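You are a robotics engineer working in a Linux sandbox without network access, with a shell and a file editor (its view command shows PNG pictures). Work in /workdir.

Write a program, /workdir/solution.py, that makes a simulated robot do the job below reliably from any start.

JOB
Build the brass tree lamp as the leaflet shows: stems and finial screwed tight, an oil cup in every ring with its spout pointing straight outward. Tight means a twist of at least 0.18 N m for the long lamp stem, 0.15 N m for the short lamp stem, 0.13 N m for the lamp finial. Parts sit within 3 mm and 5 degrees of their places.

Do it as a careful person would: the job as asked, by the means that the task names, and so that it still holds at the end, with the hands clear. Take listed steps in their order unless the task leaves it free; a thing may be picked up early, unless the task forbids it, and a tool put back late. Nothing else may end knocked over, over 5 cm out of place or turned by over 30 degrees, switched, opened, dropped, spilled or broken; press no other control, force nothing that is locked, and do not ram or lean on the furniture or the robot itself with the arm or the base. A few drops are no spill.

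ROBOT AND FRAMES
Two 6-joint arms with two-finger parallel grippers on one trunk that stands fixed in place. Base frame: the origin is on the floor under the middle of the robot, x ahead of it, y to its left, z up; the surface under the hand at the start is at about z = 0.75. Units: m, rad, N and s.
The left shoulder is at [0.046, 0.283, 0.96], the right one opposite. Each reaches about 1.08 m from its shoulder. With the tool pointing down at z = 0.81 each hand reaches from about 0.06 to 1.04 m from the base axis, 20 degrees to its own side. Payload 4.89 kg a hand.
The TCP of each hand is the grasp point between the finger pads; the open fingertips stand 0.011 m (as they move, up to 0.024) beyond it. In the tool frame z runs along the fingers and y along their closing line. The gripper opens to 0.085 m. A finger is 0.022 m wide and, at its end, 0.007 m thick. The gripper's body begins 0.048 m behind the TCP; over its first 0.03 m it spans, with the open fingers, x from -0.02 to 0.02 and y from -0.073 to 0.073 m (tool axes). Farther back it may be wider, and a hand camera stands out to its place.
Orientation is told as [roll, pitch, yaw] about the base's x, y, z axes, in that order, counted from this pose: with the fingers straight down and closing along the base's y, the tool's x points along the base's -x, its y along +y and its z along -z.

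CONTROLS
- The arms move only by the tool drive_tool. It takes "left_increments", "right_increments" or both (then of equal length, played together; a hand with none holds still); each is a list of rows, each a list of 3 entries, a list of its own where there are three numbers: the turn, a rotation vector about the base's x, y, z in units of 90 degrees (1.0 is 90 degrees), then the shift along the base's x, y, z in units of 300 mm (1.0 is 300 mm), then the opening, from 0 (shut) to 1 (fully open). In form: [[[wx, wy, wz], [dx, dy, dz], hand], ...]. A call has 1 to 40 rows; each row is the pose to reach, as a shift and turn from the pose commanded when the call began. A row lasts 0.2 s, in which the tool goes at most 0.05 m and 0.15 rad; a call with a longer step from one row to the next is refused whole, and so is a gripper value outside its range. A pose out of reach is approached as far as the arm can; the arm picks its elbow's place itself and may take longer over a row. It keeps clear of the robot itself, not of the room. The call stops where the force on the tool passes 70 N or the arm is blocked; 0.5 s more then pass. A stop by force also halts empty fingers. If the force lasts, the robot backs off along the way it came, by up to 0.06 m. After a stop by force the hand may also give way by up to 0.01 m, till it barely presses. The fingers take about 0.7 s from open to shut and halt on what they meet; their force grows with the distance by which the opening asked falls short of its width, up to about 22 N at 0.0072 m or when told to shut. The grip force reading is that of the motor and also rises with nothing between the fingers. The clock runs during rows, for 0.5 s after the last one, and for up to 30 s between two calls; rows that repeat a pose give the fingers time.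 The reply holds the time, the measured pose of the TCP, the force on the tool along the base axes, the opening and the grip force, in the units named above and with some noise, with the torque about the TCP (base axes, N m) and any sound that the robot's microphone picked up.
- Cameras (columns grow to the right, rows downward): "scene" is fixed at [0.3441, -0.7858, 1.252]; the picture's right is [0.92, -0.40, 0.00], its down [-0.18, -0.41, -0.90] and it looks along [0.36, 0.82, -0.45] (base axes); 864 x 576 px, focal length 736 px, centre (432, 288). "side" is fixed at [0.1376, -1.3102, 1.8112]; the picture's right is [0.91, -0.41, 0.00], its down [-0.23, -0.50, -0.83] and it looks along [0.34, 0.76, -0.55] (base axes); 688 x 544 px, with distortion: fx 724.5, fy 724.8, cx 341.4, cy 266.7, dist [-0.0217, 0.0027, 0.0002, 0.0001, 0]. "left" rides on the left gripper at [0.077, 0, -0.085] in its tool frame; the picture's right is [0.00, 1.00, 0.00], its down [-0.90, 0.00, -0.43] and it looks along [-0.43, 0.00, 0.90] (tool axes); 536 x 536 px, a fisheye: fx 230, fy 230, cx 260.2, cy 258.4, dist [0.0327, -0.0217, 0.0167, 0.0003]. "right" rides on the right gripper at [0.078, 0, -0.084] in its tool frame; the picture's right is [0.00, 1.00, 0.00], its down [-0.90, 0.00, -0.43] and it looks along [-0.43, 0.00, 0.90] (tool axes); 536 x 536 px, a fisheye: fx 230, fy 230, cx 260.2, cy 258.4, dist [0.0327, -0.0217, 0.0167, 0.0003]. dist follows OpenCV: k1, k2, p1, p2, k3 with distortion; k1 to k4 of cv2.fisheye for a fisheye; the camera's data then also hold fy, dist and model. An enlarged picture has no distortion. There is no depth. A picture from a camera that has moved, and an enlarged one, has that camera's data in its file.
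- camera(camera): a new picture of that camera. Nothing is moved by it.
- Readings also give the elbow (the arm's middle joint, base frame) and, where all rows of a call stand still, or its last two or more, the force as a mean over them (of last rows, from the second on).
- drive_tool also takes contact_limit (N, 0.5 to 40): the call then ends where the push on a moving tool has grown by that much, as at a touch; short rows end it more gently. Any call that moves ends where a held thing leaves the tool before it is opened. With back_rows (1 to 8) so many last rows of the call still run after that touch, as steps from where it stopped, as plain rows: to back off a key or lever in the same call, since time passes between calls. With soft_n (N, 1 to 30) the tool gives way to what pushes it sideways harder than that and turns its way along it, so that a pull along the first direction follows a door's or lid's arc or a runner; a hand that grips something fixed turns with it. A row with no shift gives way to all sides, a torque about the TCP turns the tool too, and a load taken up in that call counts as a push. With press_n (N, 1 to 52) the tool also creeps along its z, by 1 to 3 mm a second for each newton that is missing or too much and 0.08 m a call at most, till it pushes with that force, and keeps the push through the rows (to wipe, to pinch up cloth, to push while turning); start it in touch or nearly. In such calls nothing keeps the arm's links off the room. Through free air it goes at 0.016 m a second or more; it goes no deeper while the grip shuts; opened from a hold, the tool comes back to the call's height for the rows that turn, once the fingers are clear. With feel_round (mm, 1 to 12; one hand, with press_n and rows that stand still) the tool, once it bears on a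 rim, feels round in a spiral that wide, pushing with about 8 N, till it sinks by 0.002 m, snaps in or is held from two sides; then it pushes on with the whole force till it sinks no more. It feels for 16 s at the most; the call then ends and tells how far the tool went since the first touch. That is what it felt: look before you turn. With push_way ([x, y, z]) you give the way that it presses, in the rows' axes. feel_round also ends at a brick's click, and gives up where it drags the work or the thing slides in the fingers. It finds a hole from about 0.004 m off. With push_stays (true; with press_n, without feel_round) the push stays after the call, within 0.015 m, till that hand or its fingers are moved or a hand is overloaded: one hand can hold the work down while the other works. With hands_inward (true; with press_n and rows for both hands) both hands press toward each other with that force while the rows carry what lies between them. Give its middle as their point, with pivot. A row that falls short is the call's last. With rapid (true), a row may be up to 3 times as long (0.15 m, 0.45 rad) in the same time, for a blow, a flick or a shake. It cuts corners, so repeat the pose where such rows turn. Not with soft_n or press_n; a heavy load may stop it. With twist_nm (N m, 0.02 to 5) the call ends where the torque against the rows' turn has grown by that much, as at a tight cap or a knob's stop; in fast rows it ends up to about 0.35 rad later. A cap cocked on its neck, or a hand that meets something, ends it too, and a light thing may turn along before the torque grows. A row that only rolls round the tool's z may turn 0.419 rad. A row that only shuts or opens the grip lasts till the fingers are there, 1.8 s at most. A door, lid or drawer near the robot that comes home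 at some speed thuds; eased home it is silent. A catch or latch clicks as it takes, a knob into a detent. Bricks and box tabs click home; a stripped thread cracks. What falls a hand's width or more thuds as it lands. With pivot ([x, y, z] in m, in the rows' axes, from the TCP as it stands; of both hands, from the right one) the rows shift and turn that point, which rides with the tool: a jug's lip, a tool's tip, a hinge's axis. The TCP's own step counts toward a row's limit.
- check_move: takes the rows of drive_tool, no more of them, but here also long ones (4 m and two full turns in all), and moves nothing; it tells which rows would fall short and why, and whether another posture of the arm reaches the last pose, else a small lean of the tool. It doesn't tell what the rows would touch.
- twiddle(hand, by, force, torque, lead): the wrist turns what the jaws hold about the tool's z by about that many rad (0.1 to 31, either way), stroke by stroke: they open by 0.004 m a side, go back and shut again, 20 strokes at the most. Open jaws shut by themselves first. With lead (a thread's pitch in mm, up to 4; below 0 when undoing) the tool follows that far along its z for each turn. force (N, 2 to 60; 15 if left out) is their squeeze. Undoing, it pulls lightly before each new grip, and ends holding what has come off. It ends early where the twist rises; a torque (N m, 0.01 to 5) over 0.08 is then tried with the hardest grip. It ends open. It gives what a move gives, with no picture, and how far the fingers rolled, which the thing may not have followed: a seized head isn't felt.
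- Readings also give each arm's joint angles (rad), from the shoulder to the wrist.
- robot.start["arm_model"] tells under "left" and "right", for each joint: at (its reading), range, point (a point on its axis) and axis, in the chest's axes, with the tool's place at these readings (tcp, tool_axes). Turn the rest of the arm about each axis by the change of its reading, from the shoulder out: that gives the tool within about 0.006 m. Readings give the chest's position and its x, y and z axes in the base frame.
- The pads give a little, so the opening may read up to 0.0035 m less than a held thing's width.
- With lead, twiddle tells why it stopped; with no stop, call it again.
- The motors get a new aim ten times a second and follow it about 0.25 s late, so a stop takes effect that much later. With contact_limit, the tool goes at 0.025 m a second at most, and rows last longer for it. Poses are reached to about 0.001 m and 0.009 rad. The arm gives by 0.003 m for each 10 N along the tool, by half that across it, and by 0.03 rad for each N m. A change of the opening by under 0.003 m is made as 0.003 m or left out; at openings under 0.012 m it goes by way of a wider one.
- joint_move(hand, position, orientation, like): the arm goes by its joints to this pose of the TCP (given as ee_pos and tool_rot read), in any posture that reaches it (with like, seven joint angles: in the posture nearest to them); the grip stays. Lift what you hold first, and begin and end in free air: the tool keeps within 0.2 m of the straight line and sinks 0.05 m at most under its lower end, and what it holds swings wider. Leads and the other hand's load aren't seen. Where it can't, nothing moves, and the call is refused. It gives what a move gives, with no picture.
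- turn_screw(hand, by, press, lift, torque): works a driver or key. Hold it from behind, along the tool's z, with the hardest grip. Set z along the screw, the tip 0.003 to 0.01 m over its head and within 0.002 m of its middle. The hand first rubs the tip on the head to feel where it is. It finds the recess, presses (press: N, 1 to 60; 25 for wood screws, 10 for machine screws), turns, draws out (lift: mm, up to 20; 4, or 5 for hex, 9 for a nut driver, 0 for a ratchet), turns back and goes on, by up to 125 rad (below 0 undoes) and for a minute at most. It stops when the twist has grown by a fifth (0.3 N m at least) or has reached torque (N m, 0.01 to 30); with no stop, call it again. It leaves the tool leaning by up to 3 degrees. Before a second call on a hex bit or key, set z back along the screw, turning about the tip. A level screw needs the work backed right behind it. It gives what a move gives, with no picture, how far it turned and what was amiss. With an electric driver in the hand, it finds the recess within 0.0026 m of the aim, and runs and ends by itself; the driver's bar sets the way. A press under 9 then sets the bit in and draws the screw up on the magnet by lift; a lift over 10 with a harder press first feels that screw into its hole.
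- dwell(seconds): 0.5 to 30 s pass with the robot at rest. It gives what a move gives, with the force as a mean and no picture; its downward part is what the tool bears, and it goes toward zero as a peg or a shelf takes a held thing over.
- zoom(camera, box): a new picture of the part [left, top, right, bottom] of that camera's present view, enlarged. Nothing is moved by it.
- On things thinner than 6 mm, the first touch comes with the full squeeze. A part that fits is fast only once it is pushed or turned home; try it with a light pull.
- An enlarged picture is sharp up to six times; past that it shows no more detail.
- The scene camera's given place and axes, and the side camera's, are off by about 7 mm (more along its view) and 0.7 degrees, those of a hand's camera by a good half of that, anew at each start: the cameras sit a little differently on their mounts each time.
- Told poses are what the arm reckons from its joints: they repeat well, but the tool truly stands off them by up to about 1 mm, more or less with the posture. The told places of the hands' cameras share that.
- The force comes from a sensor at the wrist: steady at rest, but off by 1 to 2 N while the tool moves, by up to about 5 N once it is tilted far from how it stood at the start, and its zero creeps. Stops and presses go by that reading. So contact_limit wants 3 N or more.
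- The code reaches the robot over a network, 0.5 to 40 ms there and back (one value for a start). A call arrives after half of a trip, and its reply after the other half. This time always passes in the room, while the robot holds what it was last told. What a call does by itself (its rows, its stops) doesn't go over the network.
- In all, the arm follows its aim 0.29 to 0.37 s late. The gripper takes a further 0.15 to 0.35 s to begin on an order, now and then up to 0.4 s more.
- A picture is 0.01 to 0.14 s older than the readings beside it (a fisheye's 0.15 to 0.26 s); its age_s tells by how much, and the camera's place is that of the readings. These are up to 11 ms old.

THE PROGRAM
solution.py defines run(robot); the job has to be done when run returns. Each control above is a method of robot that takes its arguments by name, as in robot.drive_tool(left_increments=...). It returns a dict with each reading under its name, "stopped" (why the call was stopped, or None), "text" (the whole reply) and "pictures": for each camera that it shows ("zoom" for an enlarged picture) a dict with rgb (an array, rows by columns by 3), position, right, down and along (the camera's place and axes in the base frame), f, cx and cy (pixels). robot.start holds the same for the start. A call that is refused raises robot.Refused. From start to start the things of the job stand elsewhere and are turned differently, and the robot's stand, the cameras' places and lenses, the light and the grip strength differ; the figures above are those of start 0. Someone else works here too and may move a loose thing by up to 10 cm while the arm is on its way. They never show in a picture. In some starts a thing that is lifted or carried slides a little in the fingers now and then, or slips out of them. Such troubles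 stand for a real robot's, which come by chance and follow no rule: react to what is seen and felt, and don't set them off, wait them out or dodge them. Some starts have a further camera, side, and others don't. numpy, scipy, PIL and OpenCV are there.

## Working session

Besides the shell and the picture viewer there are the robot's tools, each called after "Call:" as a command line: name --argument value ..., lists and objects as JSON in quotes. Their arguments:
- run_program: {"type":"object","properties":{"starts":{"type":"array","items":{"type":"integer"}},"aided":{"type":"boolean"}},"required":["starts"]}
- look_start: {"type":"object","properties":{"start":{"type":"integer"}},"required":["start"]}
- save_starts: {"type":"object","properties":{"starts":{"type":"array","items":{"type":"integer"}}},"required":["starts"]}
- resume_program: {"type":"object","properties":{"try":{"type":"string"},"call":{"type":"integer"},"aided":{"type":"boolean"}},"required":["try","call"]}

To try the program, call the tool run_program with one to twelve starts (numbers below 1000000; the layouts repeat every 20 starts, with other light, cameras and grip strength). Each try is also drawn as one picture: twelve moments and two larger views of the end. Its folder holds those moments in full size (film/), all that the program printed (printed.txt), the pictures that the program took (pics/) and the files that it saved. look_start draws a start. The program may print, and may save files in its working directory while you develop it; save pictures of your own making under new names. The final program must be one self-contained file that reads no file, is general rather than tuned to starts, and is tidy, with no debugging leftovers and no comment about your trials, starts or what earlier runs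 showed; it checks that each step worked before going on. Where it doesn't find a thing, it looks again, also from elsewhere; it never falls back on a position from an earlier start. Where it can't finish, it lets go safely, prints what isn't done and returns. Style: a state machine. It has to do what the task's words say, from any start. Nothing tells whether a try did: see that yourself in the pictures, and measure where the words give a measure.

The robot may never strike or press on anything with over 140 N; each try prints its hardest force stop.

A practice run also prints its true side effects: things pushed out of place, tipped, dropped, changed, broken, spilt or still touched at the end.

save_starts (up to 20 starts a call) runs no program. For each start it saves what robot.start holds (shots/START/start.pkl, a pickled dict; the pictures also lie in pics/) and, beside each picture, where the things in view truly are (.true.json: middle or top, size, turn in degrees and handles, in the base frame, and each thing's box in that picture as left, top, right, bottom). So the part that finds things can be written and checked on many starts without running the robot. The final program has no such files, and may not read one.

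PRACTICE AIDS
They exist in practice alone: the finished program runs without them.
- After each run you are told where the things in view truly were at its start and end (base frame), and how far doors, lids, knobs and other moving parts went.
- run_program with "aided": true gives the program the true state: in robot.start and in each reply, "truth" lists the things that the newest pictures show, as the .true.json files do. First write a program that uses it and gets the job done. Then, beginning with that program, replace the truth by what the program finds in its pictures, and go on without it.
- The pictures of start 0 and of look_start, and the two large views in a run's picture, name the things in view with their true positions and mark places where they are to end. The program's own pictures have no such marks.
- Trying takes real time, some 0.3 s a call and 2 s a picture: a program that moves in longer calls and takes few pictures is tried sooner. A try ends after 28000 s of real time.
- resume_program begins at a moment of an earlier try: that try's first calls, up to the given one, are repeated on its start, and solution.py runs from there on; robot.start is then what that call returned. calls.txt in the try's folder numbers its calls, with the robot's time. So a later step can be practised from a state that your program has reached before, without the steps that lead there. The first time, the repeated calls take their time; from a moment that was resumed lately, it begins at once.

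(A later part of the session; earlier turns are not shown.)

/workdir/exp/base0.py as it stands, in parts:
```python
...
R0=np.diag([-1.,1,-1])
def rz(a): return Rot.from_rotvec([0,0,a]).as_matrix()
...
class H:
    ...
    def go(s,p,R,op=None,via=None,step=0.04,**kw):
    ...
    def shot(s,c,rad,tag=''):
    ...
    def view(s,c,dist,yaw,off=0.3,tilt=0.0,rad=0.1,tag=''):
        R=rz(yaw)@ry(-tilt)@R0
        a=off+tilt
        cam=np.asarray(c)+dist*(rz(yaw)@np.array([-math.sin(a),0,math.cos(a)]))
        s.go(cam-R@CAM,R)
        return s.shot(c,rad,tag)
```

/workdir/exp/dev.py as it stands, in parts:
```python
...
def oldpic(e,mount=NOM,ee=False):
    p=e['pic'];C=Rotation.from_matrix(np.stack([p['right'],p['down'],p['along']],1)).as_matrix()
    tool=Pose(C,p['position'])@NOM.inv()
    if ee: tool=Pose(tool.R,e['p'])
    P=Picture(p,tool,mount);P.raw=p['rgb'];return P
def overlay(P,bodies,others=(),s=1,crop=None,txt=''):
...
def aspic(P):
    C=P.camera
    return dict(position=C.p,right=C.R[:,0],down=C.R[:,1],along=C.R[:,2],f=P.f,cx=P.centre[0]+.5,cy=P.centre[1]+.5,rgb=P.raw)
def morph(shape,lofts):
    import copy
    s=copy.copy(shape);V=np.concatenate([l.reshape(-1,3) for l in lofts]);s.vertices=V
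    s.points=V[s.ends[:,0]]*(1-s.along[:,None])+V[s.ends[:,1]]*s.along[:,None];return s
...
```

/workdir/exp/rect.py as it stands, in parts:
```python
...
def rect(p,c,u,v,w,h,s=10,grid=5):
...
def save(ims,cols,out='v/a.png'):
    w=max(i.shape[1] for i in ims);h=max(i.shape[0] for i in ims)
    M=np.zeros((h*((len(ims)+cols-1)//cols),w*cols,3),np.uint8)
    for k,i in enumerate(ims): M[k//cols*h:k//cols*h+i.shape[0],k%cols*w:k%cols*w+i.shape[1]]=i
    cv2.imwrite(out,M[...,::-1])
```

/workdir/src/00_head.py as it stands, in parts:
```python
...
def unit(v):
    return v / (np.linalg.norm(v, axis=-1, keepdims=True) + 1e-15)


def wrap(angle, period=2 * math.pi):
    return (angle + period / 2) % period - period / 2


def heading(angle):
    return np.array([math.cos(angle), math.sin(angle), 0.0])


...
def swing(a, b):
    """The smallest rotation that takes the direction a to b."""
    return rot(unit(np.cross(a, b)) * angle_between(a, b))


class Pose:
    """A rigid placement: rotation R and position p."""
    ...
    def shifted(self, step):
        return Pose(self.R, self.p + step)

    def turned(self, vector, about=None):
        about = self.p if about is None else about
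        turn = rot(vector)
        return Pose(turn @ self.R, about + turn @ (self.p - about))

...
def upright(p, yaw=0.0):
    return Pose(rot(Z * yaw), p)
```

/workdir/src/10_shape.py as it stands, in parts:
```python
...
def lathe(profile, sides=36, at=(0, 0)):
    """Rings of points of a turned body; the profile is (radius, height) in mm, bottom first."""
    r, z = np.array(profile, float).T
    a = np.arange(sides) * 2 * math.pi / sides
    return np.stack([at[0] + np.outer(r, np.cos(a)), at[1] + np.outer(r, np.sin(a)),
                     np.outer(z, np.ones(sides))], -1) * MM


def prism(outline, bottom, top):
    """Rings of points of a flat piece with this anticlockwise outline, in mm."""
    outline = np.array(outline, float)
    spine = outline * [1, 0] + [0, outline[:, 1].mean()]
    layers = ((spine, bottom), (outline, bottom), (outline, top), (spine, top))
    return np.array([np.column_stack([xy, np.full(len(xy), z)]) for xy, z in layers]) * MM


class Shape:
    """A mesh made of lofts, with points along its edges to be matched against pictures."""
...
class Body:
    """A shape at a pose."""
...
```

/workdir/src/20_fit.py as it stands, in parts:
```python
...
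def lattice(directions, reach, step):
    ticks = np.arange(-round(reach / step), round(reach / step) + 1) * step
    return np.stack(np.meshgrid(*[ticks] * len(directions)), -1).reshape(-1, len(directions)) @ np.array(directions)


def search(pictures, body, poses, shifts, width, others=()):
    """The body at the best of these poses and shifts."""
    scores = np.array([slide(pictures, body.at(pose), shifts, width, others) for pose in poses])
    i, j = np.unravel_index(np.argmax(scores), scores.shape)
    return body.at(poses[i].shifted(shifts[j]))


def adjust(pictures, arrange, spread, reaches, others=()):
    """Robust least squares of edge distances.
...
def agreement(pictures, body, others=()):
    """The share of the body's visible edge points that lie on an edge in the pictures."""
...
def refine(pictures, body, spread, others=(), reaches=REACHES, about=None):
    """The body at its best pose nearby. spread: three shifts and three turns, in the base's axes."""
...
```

View /workdir/v/a.png

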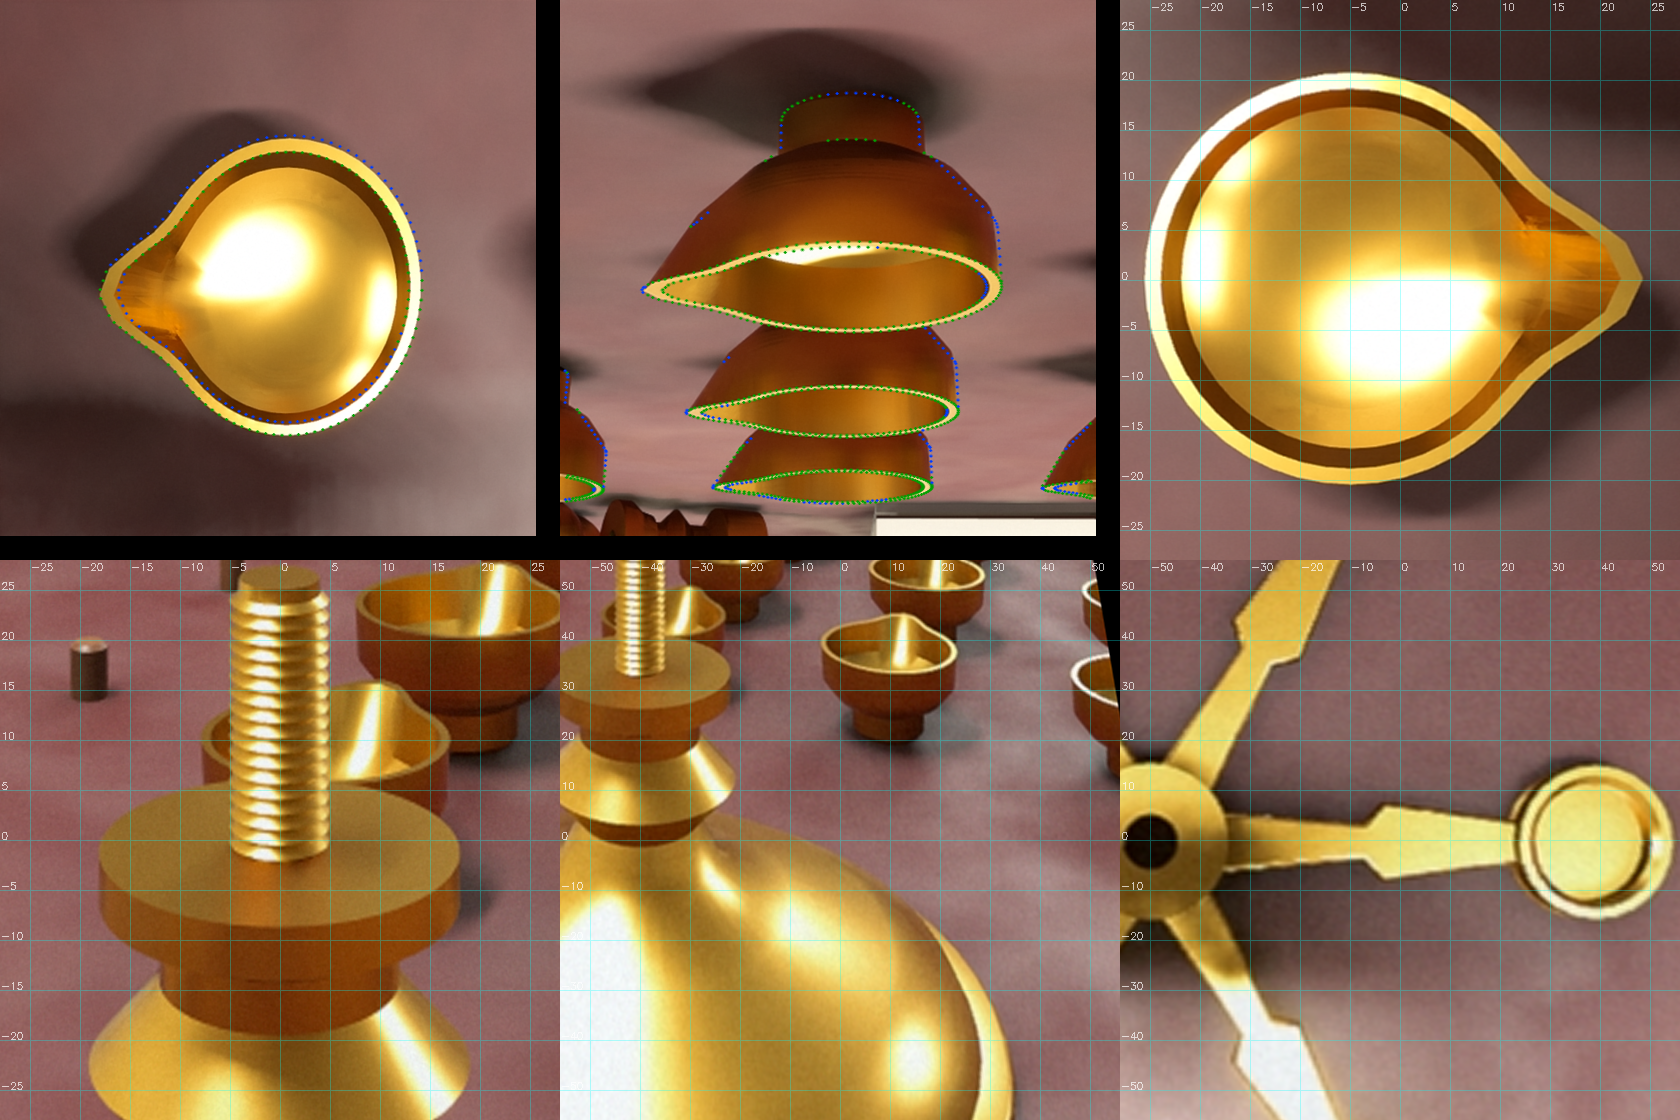

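```bash
cd /workdir; cat exp/base0.py > solution.py; cat >> solution.py <<'EOF'
def run(robot):
    L=H(robot,'left');Rr=H(robot,'right')
    def sc(tag):
        r=robot.zoom(camera='scene',box=[200,0,700,400]); Rr.log.append(dict(tag=tag,pic=r['pictures']['zoom'],p=Rr.p,R=Rr.R,op=Rr.last['right_opening']))
    b=math.atan2(0.82,0.36)
    p=[0.3441+0.55*math.cos(b),-0.7858+0.55*math.sin(b),0.97]
    for yaw,op in [(b-math.pi/2,1.0),(b,1.0),(b,0.6),(b,0.35),(b,0.0)]:
        Rr.go(p,rz(yaw)@R0,op); Rr.last=robot.dwell(seconds=1.0); sc('grip')
        Rr.shot(Rr.p,0.06,'fing'); Rr.log[-1]['op']=Rr.last['right_opening']
    Rr.go([0.6,-0.2,1.0],R0,1.0)
    c=[0.575,-0.18,0.775]
    for yaw,off,tilt in [(0,.1,0),(1.5,.5,0),(-1.5,.5,0),(0.5,.6,.5),(-0.5,.6,.5),(0,.7,.6)]:
        Rr.view(c,.16 if tilt==0 else .2,yaw,off,tilt,0.035,'cup')
    Rr.go([0.6,-0.2,1.0],R0)
    for c,n,rad in [([.803,.016,.772],'long',.058),([.905,-.223,.772],'short',.05),([.895,-.272,.772],'finial',.045)]:
        for yaw,off in [(0,0.0),(0,.5),(0.9,.5),(-0.9,.5)]:
            Rr.view(c,.2,yaw,off,0,rad,n)
    Rr.go([0.6,-0.2,1.0],R0)
    for yaw,off,tilt in [(0,.6,.6),(0.5,.6,.3),(1.0,.5,0)]:
        Rr.view([.67,.05,.80],.26,yaw,off,tilt,0.085,'foot')
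        Rr.shot([.67,.05,.825],.042,'neck')
    Rr.go([0.6,-0.2,1.0],R0)
    for c,n,rad in [([0.81,0.215,0.767],'medium',.08),([0.841,0.398,0.767],'small',.07)]:
        L.view(c,.17,0,0.3,0,rad,n); L.shot(c,.03,n)
        L.view(c,.2,0,0.6,0.5,rad,n)
    L.view([.65,.42,.767],.2,0,0.6,0.5,.05,'large')
    L.go([0.55,0.35,1.05],R0)
    pickle.dump(dict(left=L.log,right=Rr.log),open('log.pkl','wb'))
EOF
```

```text
(no output)
```

Call:
run_program --starts '[0]'

```text
start 0: the program ran to its end; ended at 99 s after 82 calls; force stops 0; side effects: none; picture: runs/006_start0/film.png
truly, at the start (base frame, m): lamp foot middle [0.67, 0.05, 0.81], turned -90.0 degrees; oil cup middle [0.575, -0.109, 0.772], turned -90.0 degrees; oil cup middle [0.575, -0.184, 0.772], turned -90.0 degrees; oil cup middle [0.575, -0.259, 0.772], turned -90.0 degrees; large lamp tier middle [0.65, 0.355, 0.767], turned 0.0 degrees; oil cup middle [0.649, -0.109, 0.772], turned -90.0 degrees; oil cup middle [0.649, -0.184, 0.772], turned -90.0 degrees; medium lamp tier middle [0.81, 0.215, 0.767], turned -70.0 degrees; oil cup middle [0.575, -0.334, 0.772], turned -90.0 degrees; oil cup middle [0.649, -0.259, 0.772], turned -90.0 degrees; oil cup middle [0.649, -0.334, 0.772], turned -90.0 degrees; oil cup middle [0.723, -0.109, 0.772], turned -90.0 degrees; small lamp tier middle [0.841, 0.398, 0.767], turned -75.0 degrees; oil cup middle [0.723, -0.184, 0.772], turned -90.0 degrees; oil cup middle [0.723, -0.259, 0.772], turned -90.0 degrees; oil cup middle [0.723, -0.334, 0.772], turned -90.0 degrees
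truly, at the end (base frame, m): lamp foot middle [0.67, 0.05, 0.81], turned -90.0 degrees; oil cup middle [0.575, -0.109, 0.772], turned -90.0 degrees; oil cup middle [0.575, -0.184, 0.772], turned -90.0 degrees; oil cup middle [0.575, -0.259, 0.772], turned -90.0 degrees; large lamp tier middle [0.65, 0.355, 0.767], turned 0.0 degrees; oil cup middle [0.649, -0.109, 0.772], turned -90.0 degrees; oil cup middle [0.649, -0.184, 0.772], turned -90.0 degrees; medium lamp tier middle [0.81, 0.215, 0.767], turned -70.0 degrees; oil cup middle [0.575, -0.334, 0.772], turned -90.0 degrees; oil cup middle [0.649, -0.259, 0.772], turned -90.0 degrees; oil cup middle [0.649, -0.334, 0.772], turned -90.0 degrees; oil cup middle [0.723, -0.109, 0.772], turned -90.0 degrees; small lamp tier middle [0.841, 0.398, 0.767], turned -75.0 degrees; oil cup middle [0.723, -0.184, 0.772], turned -90.0 degrees; oil cup middle [0.723, -0.259, 0.772], turned -90.0 degrees; oil cup middle [0.723, -0.334, 0.772], turned -90.0 degrees
```

```bash
cd /workdir; cp runs/006_start0/log.pkl exp/log6.pkl; cat > exp/m3.py <<'EOF'
exec(open('/workdir/exp/dev.py').read())
L=pickle.load(open('exp/log6.pkl','rb'))
r=L['right']
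ims=[]
g=[e for e in r if e['tag']=='grip']
for k,e in enumerate(g):
    print(e['op'],e['p'])
    u=e['R'][:,0]*-1 if k==0 else e['R'][:,1]*-1
    if k!=2: ims.append(rect.rect(e['pic'],e['p']+[0,0,.07],u,Z,220,220,2.6,20))
R,p,o=pickle.load(open('exp/right5.pkl','rb'));mr=Pose(R,p)
for e in [e for e in r if e['tag']=='fing'][1:]:
    P=oldpic(e,mr)
    ims.append(rect.rect(aspic(P),P.tool([0.011,0,0]),P.tool.R[:,1],-P.tool.R[:,2],110,70,5,10))
rect.save(ims,4)
EOF
python3 exp/m3.py
```

```text
0.0853 [ 0.565 -0.282  0.97 ]
0.0853 [ 0.566 -0.282  0.97 ]
0.0511 [ 0.566 -0.282  0.97 ]
0.0299 [ 0.565 -0.282  0.969]
0.0 [ 0.565 -0.282  0.97 ]
```

View /workdir/v/a.png

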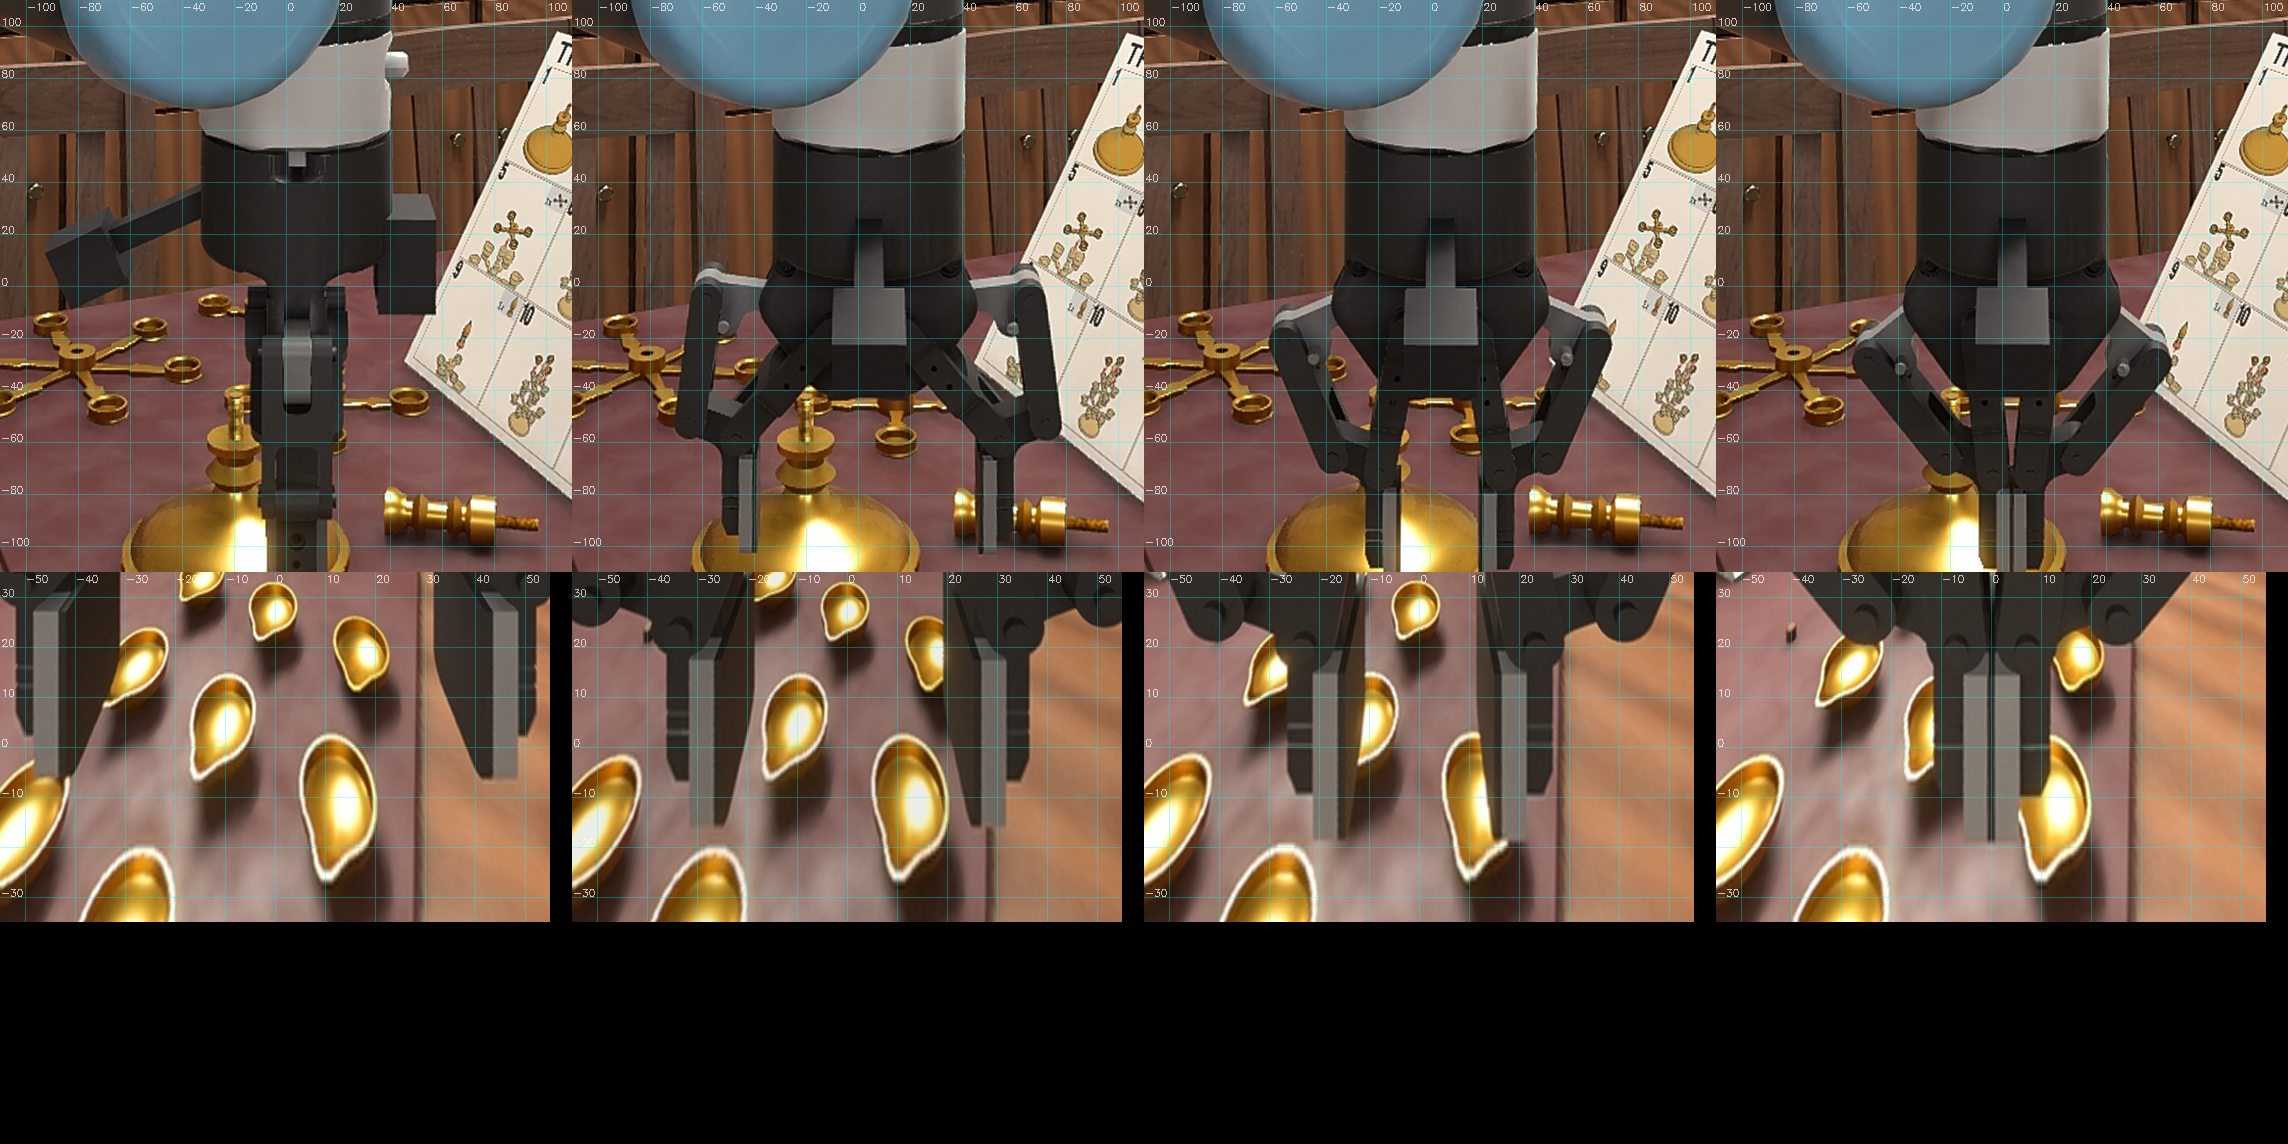

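```bash
cd /workdir; cat > exp/m4.py <<'EOF'
exec(open('/workdir/exp/dev.py').read())
L=pickle.load(open('exp/log6.pkl','rb'))
r=L['right']
R,p,o=pickle.load(open('exp/right5.pkl','rb'));mr=Pose(R,p)
R,p,o=pickle.load(open('exp/left5.pkl','rb'));ml=Pose(R,p)
def pics(tag,h='right'): return [oldpic(e,mr if h=='right' else ml) for e in L[h] if e['tag']==tag]
ims=[]
for tag,c,a in [('long',[.812,.0165,.7743],-33.5),('short',[.914,-.2175,.7743],67),('finial',[.897,-.2705,.775],181)]:
    P=pics(tag)[0];u=heading(a*DEG)
    ims.append(rect.rect(aspic(P),c,u,np.cross(Z,u),112,44,9,5))
P=pics('foot')[0];c=np.array([.6713,.05,.7603]);d=unit((P.camera.p-c)*[1,1,0])
ims.append(rect.rect(aspic(P),c+[0,0,.04]+np.cross(Z,d)*.04,np.cross(Z,d),Z,112,44*2,4.5,10))
P=pics('medium','left')[0];u=heading(20*DEG)
ims.append(rect.rect(aspic(P),[.809,.2143,.765]-u*.04,-u,-np.cross(Z,u),112,44,9,5))
P=pics('small','left')[0];u=heading(135*DEG)
ims.append(rect.rect(aspic(P),[.849,.389,.765]+u*.04,u,np.cross(Z,u),112,44,9,5))
rect.save(ims,2)
EOF
python3 exp/m4.py
```

```text
(no output)
```

View /workdir/v/a.png

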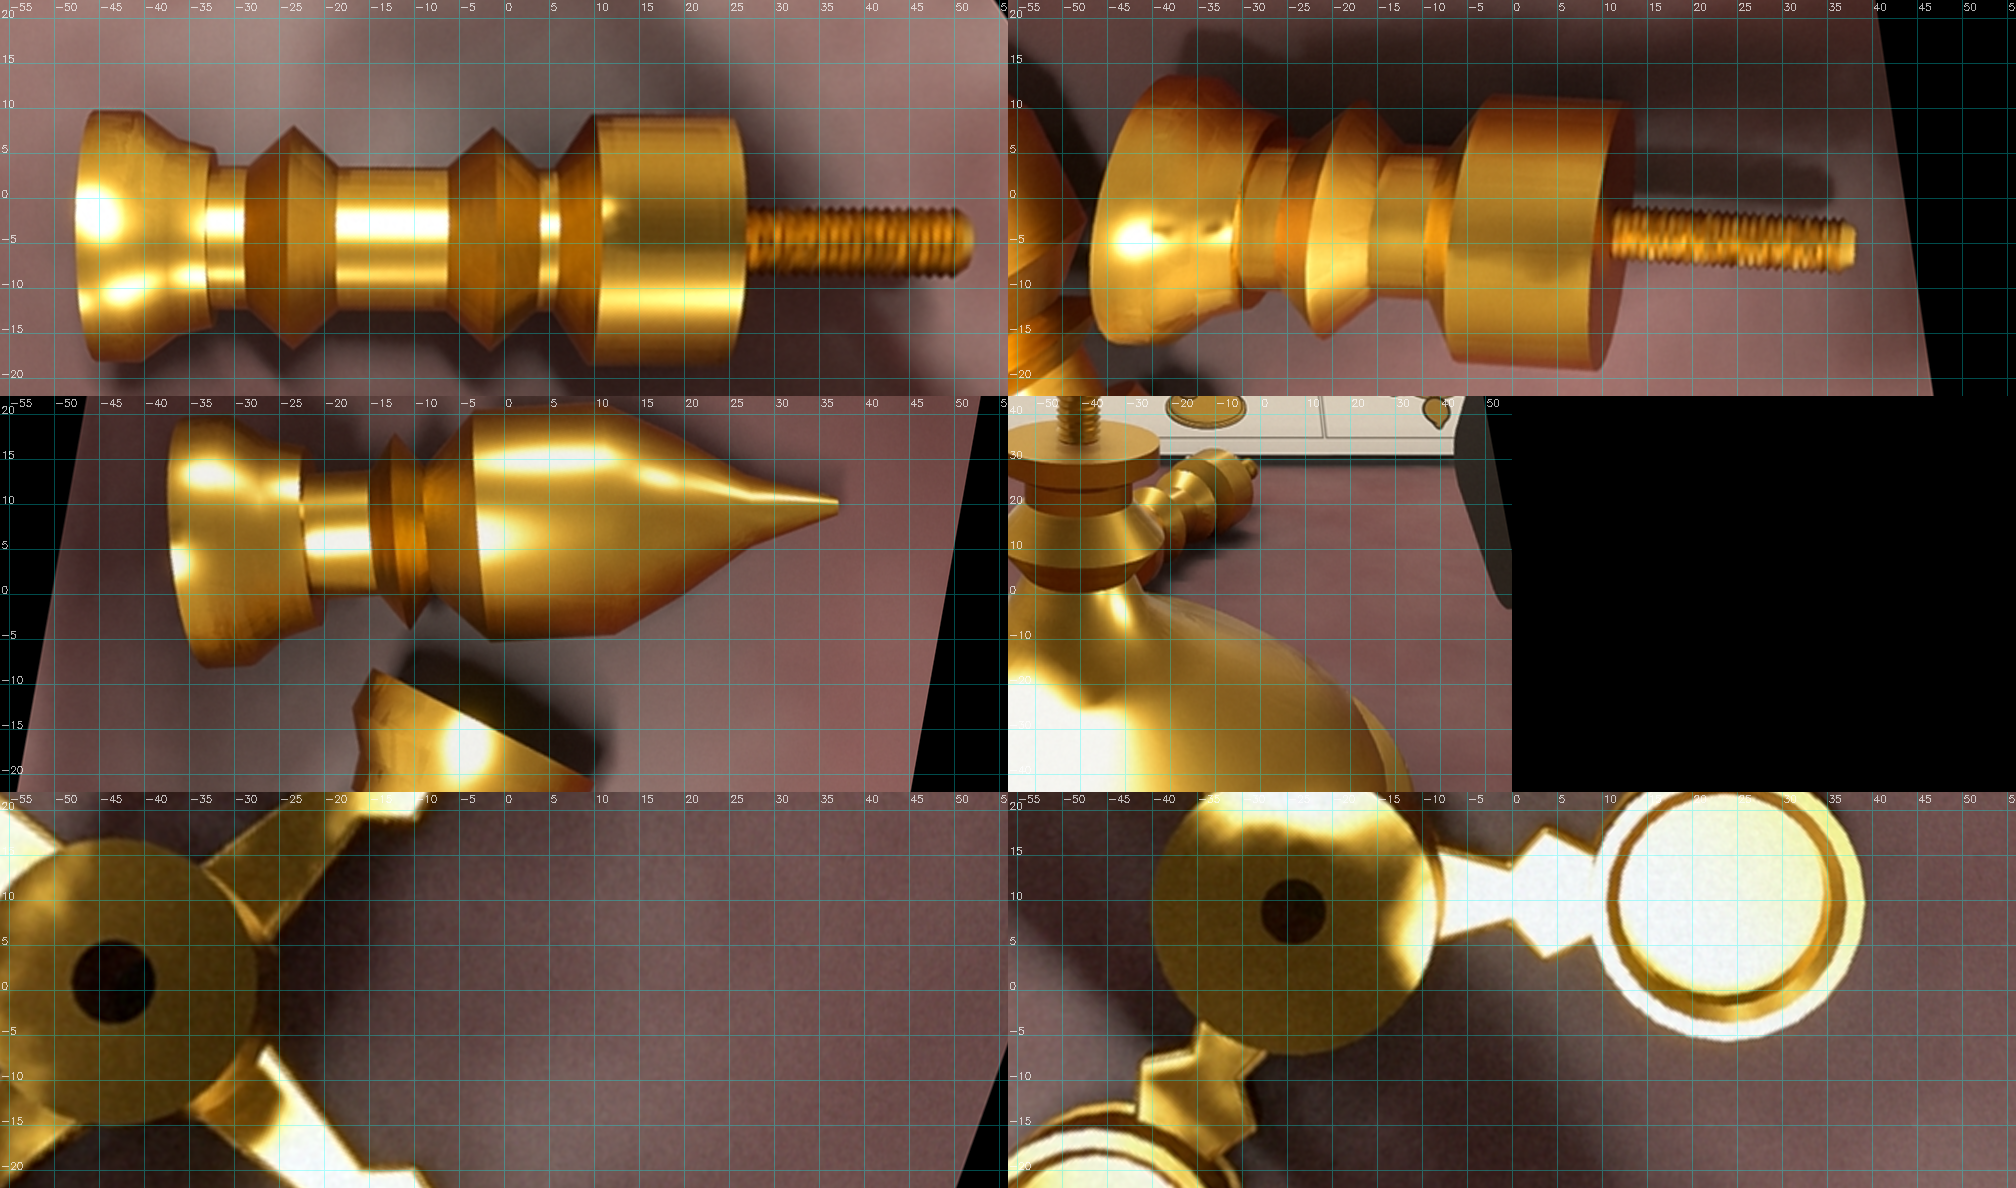

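```bash
cd /workdir; cat > exp/m5.py <<'EOF'
exec(open('/workdir/exp/dev.py').read())
L=pickle.load(open('exp/log6.pkl','rb'));L5=pickle.load(open('exp/log5.pkl','rb'))
R,p,o=pickle.load(open('exp/right5.pkl','rb'));mr=Pose(R,p)
R,p,o=pickle.load(open('exp/left5.pkl','rb'));ml=Pose(R,p)
def pics(tag,h='right',LL=L): return [oldpic(e,mr if h=='right' else ml) for e in LL[h] if e['tag'] in tag]
def lying(base,a): return Pose(swing(Z,heading(a)),base)
ims=[]
def fitprof(P,prof,pose,spread,sides=36,show=(0,)):
    prof=np.array(prof,float)
    S=Shape([lathe(prof,sides)],crease=36*DEG)
    b=Body(S,pose)
    b=search(P,b,[pose.turned(Z*a*DEG,b.middle) for a in range(-6,7,2)],lattice([X,Y],6*MM,1*MM),1*MM)
    b=refine(P,b,spread)
    free=np.ones(prof.shape,bool);free[prof[:,0]==0,0]=False;free[prof[:,1]==0,1]=False
    sp=np.array(spread)+1e-9
    def arrange(x):
        q=prof.copy();q[free]+=x[6:]
        arrange.q=q
        return [Body(morph(S,[lathe(q,sides)]),b.pose.turned(x[3:6],b.middle).shifted(x[:3]))],None
    x=adjust(P,arrange,list(sp)+[.8]*free.sum(),list(REACHES[1:])+[.4*MM]*3)
    bb=arrange(x)[0][0]
    print([tuple(v) for v in arrange.q.round(1).tolist()],bb.pose.p,bb.pose.tilt/DEG,[round(agreement([p],bb),2) for p in P])
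    for i in show: ims.append(overlay(P[i],[bb]))
base=[(0,13),(5,13),(5,0),(14,0),(14,5.5),(11,9.5),(10,13.5)]
sp=[.005,.005,.002,.03,.03,.05]
a=-33.5*DEG;u=heading(a)
fitprof(pics(['long']),base+[(8,13.5),(8,18),(12.4,22.5),(8,27.5),(8,40),(12.4,44.7),(8,49.5),(8,51.5),(14,55.5),(14,71.5),(3.8,71.5),(3.8,96.5),(3,97.5),(0,97.5)],lying(np.array([.812,.0165,.7743])-u*.046-np.cross(Z,u)*.0045,a),sp,show=(2,))
a=67*DEG;u=heading(a)
fitprof(pics(['short']),[(0,13),(4,13),(4,0)]+base[3:]+[(8,13.5),(8,18),(12.4,22.5),(8,27.5),(8,33.5),(14,37.5),(14,53.5),(2.8,53.5),(2.8,78.5),(2,79.5),(0,79.5)],lying(np.array([.914,-.2175,.7743])-u*.042-np.cross(Z,u)*.002,a-2.5*DEG),sp,show=(3,))
a=181*DEG;u=heading(a)
fitprof(pics(['finial']),[(0,13),(3,13),(3,0)]+base[3:]+[(7,13.5),(7,20.5),(11,24),(7,27),(13,32),(13,46),(8,55),(3,62),(0.8,72),(0,72)],lying(np.array([.897,-.2705,.7743])-u*.035+np.cross(Z,u)*.0058,a+3.5*DEG),sp,show=(2,))
P=pics(['foot','neck'])
fitprof(P,[(0,0),(72,0),(72,4),(70,6),(66,7),(60,15),(45,27),(28,35),(16,40),(12,45),(19,52),(12,62),(12,68),(18,68),(18,74),(4.8,74),(4.8,100),(4,101),(0,101)],upright([.6713,.05,.7603]),[.005,.005,.0003,0,0,0],72,show=(0,1,2))
# tiers
def tier(n,R,hole,q):
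    hr,hh,ro,rc,ri,rh,rch,rf,a0,a1,x1,a2,x2,a3,top=q
    lofts=[lathe([(hole,0),(hr,0),(hr,hh),(hole,hh),(hole,0)],48)]
    for k in range(n):
        T=rot(Z*2*math.pi*k/n)
        lofts.append(lathe([(0,0),(ro,0),(ro,rh),(rc,rh),(ri,rch),(ri,rf),(0,rf)],24,(R,0))@T.T)
        side=[(14,a0),(x1,a1),(x2,a2),(R-14.4,a3)]
        lofts.append(prism([(x,-y) for x,y in side]+side[::-1],0,top)@T.T)
    return lofts
for n,R,hole,x1,P,pose in [(6,88,5.35,43.5,pics(['large','hub','ring'],'left',L5)+pics(['large'],'left'),upright(o,90*DEG)),(4,60,4.3,31,pics(['medium'],'left')+pics(['medium'],'left',L5),upright([.809,.2143,.759],-25*DEG)),(3,48,3.3,24,pics(['small'],'left')+pics(['small'],'left',L5),upright([.853,.3715,.759],135*DEG))]:
    q0=np.array([15,16,15.1,13.1,11.4,9.5,8,3.,5.5,3,x1,7.2,x1+3.5,4,5]);S=Shape(tier(n,R,hole,q0));b=Body(S,pose)
    b=search(P[:3],b,[pose.turned(Z*a*DEG) for a in range(-9,10,3)],lattice([X,Y],20*MM,1.5*MM),1.5*MM)
    def arrange(x): return [Body(morph(S,tier(n,R+x[4],hole+x[5],q0+x[6:])),upright(b.pose.p+x[:3],b.pose.yaw+x[3]))],None
    x=adjust(P,arrange,[.005,.005,.001,.05,3]+[1]*16,[4*MM,3*MM]+list(REACHES)+[.4*MM]*3);bb=arrange(x)[0][0]
    print(n,R+x[4],hole+x[5],q0+x[6:],bb.pose.p,bb.pose.yaw/DEG,[round(agreement([p],bb),2) for p in P])
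    ims.append(overlay(P[-1 if n==6 else 2],[bb]))
rect.save(ims,3)
def cup(q):
    R,Ri,H,zc,rb,zb,rf,zf,tip,w,lift,rin,zin,low,tipi,Rc=q
    prof=[(0,0),(rf,0),(rf,zf),(rb,zb),(Rc,zc),(R,H),(Ri,H),(rin,zin),(9,11),(0,10)]
    share=np.array([0,0,0,0,low,1,tipi,low,0,0])[:,None]
    l=lathe(prof,48);a=wrap(np.arange(48)*2*math.pi/48)
    bump=np.exp(-(a/w)**2)
    l[...,:2]*=(1+tip*share*bump)[...,None]; l[5:7,:,2]+=lift*MM*bump
    return [l]
q0=np.array([20.5,18.9,25.3,17.3,13.5,8.6,10.2,7,.42,.3,0,17,17.5,.3,1,20.3]);sp=np.array([1,1,1,1,1,1,1,1,.05,.05,1,1,1,.2,.1,1])
S=Shape(cup(q0),crease=50*DEG);P=pics(['cup'])+pics(['cup'],LL=L5)[1:]
def arrange(x): return [Body(morph(S,cup(q0+x[4:])),upright(np.array([.5764,-.1801,.7603])+x[:3],-90*DEG+x[3]))],None
x=adjust(P,arrange,[.002,.002,.001,.02]+list(sp),list(REACHES[2:])+[.4*MM]*3);bb=arrange(x)[0][0]
print(q0+x[4:],x[:4]*1000,[round(agreement([p],bb),2) for p in P])
EOF
python3 exp/m5.py
```

```text
[(0.0, 13.0), (5.0, 13.0), (5.2, 0.0), (13.8, 0.0), (13.9, 5.4), (10.8, 9.4), (9.9, 13.2), (8.0, 13.4), (7.9, 17.3), (12.4, 22.2), (7.9, 27.1), (7.8, 39.3), (12.5, 44.3), (7.8, 49.3), (7.9, 51.3), (13.9, 55.2), (13.9, 70.4), (3.9, 71.5), (3.9, 96.3), (2.8, 97.2), (0.0, 97.5)] [0.772 0.038 0.773] 90.20257829946893 [np.float64(0.5), np.float64(0.84), np.float64(0.55), np.float64(0.86)]
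[(0.0, 13.0), (4.0, 13.0), (3.9, 0.0), (13.9, 0.0), (13.9, 5.6), (11.0, 9.5), (10.1, 13.3), (8.0, 13.2), (7.9, 17.7), (12.4, 22.6), (7.9, 27.6), (8.1, 33.3), (13.9, 37.6), (14.0, 52.7), (2.7, 53.1), (2.7, 78.6), (1.7, 79.6), (0.0, 79.5)] [ 0.899 -0.256  0.774] 90.05256324596179 [np.float64(0.62), np.float64(0.42), np.float64(0.6), np.float64(0.37)]
[(0.0, 13.0), (3.0, 13.0), (3.0, 0.0), (13.8, 0.0), (14.0, 5.1), (10.9, 9.4), (10.0, 13.3), (7.0, 13.2), (7.0, 20.3), (10.9, 23.2), (7.1, 26.4), (12.9, 32.1), (13.0, 46.1), (8.4, 55.2), (3.2, 62.1), (0.8, 72.1), (0.0, 72.0)] [ 0.932 -0.275  0.774] 91.31106021659748 [np.float64(0.58), np.float64(0.75), np.float64(0.77), np.float64(0.79)]
[(0.0, 0.0), (72.2, 0.0), (71.6, 4.3), (70.1, 6.1), (65.9, 6.9), (60.2, 15.1), (44.9, 26.9), (28.0, 35.0), (16.0, 40.0), (12.1, 45.1), (19.0, 52.7), (12.0, 62.0), (12.0, 68.0), (17.9, 68.5), (18.1, 73.7), (4.9, 74.3), (4.9, 99.7), (4.0, 100.7), (0.0, 101.0)] [0.671 0.05  0.761] 5.2190236831472916e-14 [np.float64(0.62), np.float64(0.33), np.float64(0.84), np.float64(0.82), np.float64(0.83), np.float64(0.75)]
6 87.95125935048917 5.353673432121199 [14.99  16.191 15.107 13.145 11.526  9.525  8.141  3.121  5.511  3.3   43.196  7.288 47.255  3.865  4.262] [0.649 0.354 0.759] 89.9595676401046 [np.float64(0.86), np.float64(0.81), np.float64(0.78), np.float64(0.87), np.float64(0.82), np.float64(0.86), np.float64(0.78), np.float64(0.84), np.float64(0.8), np.float64(0.84), np.float64(0.85), np.float64(0.59), np.float64(0.73)]
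4 62.222820930725526 4.421350617044365 [15.028 15.819 14.271 13.374 11.762  9.636  7.943  3.115  5.733  3.342 31.121  7.443 34.843  4.443  4.3  ] [0.809 0.215 0.759] -25.031875865374147 [np.float64(0.52), np.float64(0.91), np.float64(0.58), np.float64(0.59), np.float64(0.55)]
3 46.04293754608541 3.065069750674885 [15.158 15.759 14.16  14.102 12.27  10.391  7.87   2.434  5.535  3.002 23.241  7.61  27.1    4.247  4.397] [0.83  0.394 0.758] 134.8102391728875 [np.float64(0.42), np.float64(0.44), np.float64(0.68), np.float64(0.52), np.float64(0.5)]
[20.526 18.9   25.284 16.847 13.533  8.567 10.443  6.939  0.422  0.302  0.029 17.    17.5    0.383  0.998 20.253] [-0.097 -0.017 -0.028  0.249] [np.float64(1.0), np.float64(0.97), np.float64(0.87), np.float64(0.85), np.float64(0.82), np.float64(0.64), np.float64(0.88)]
```

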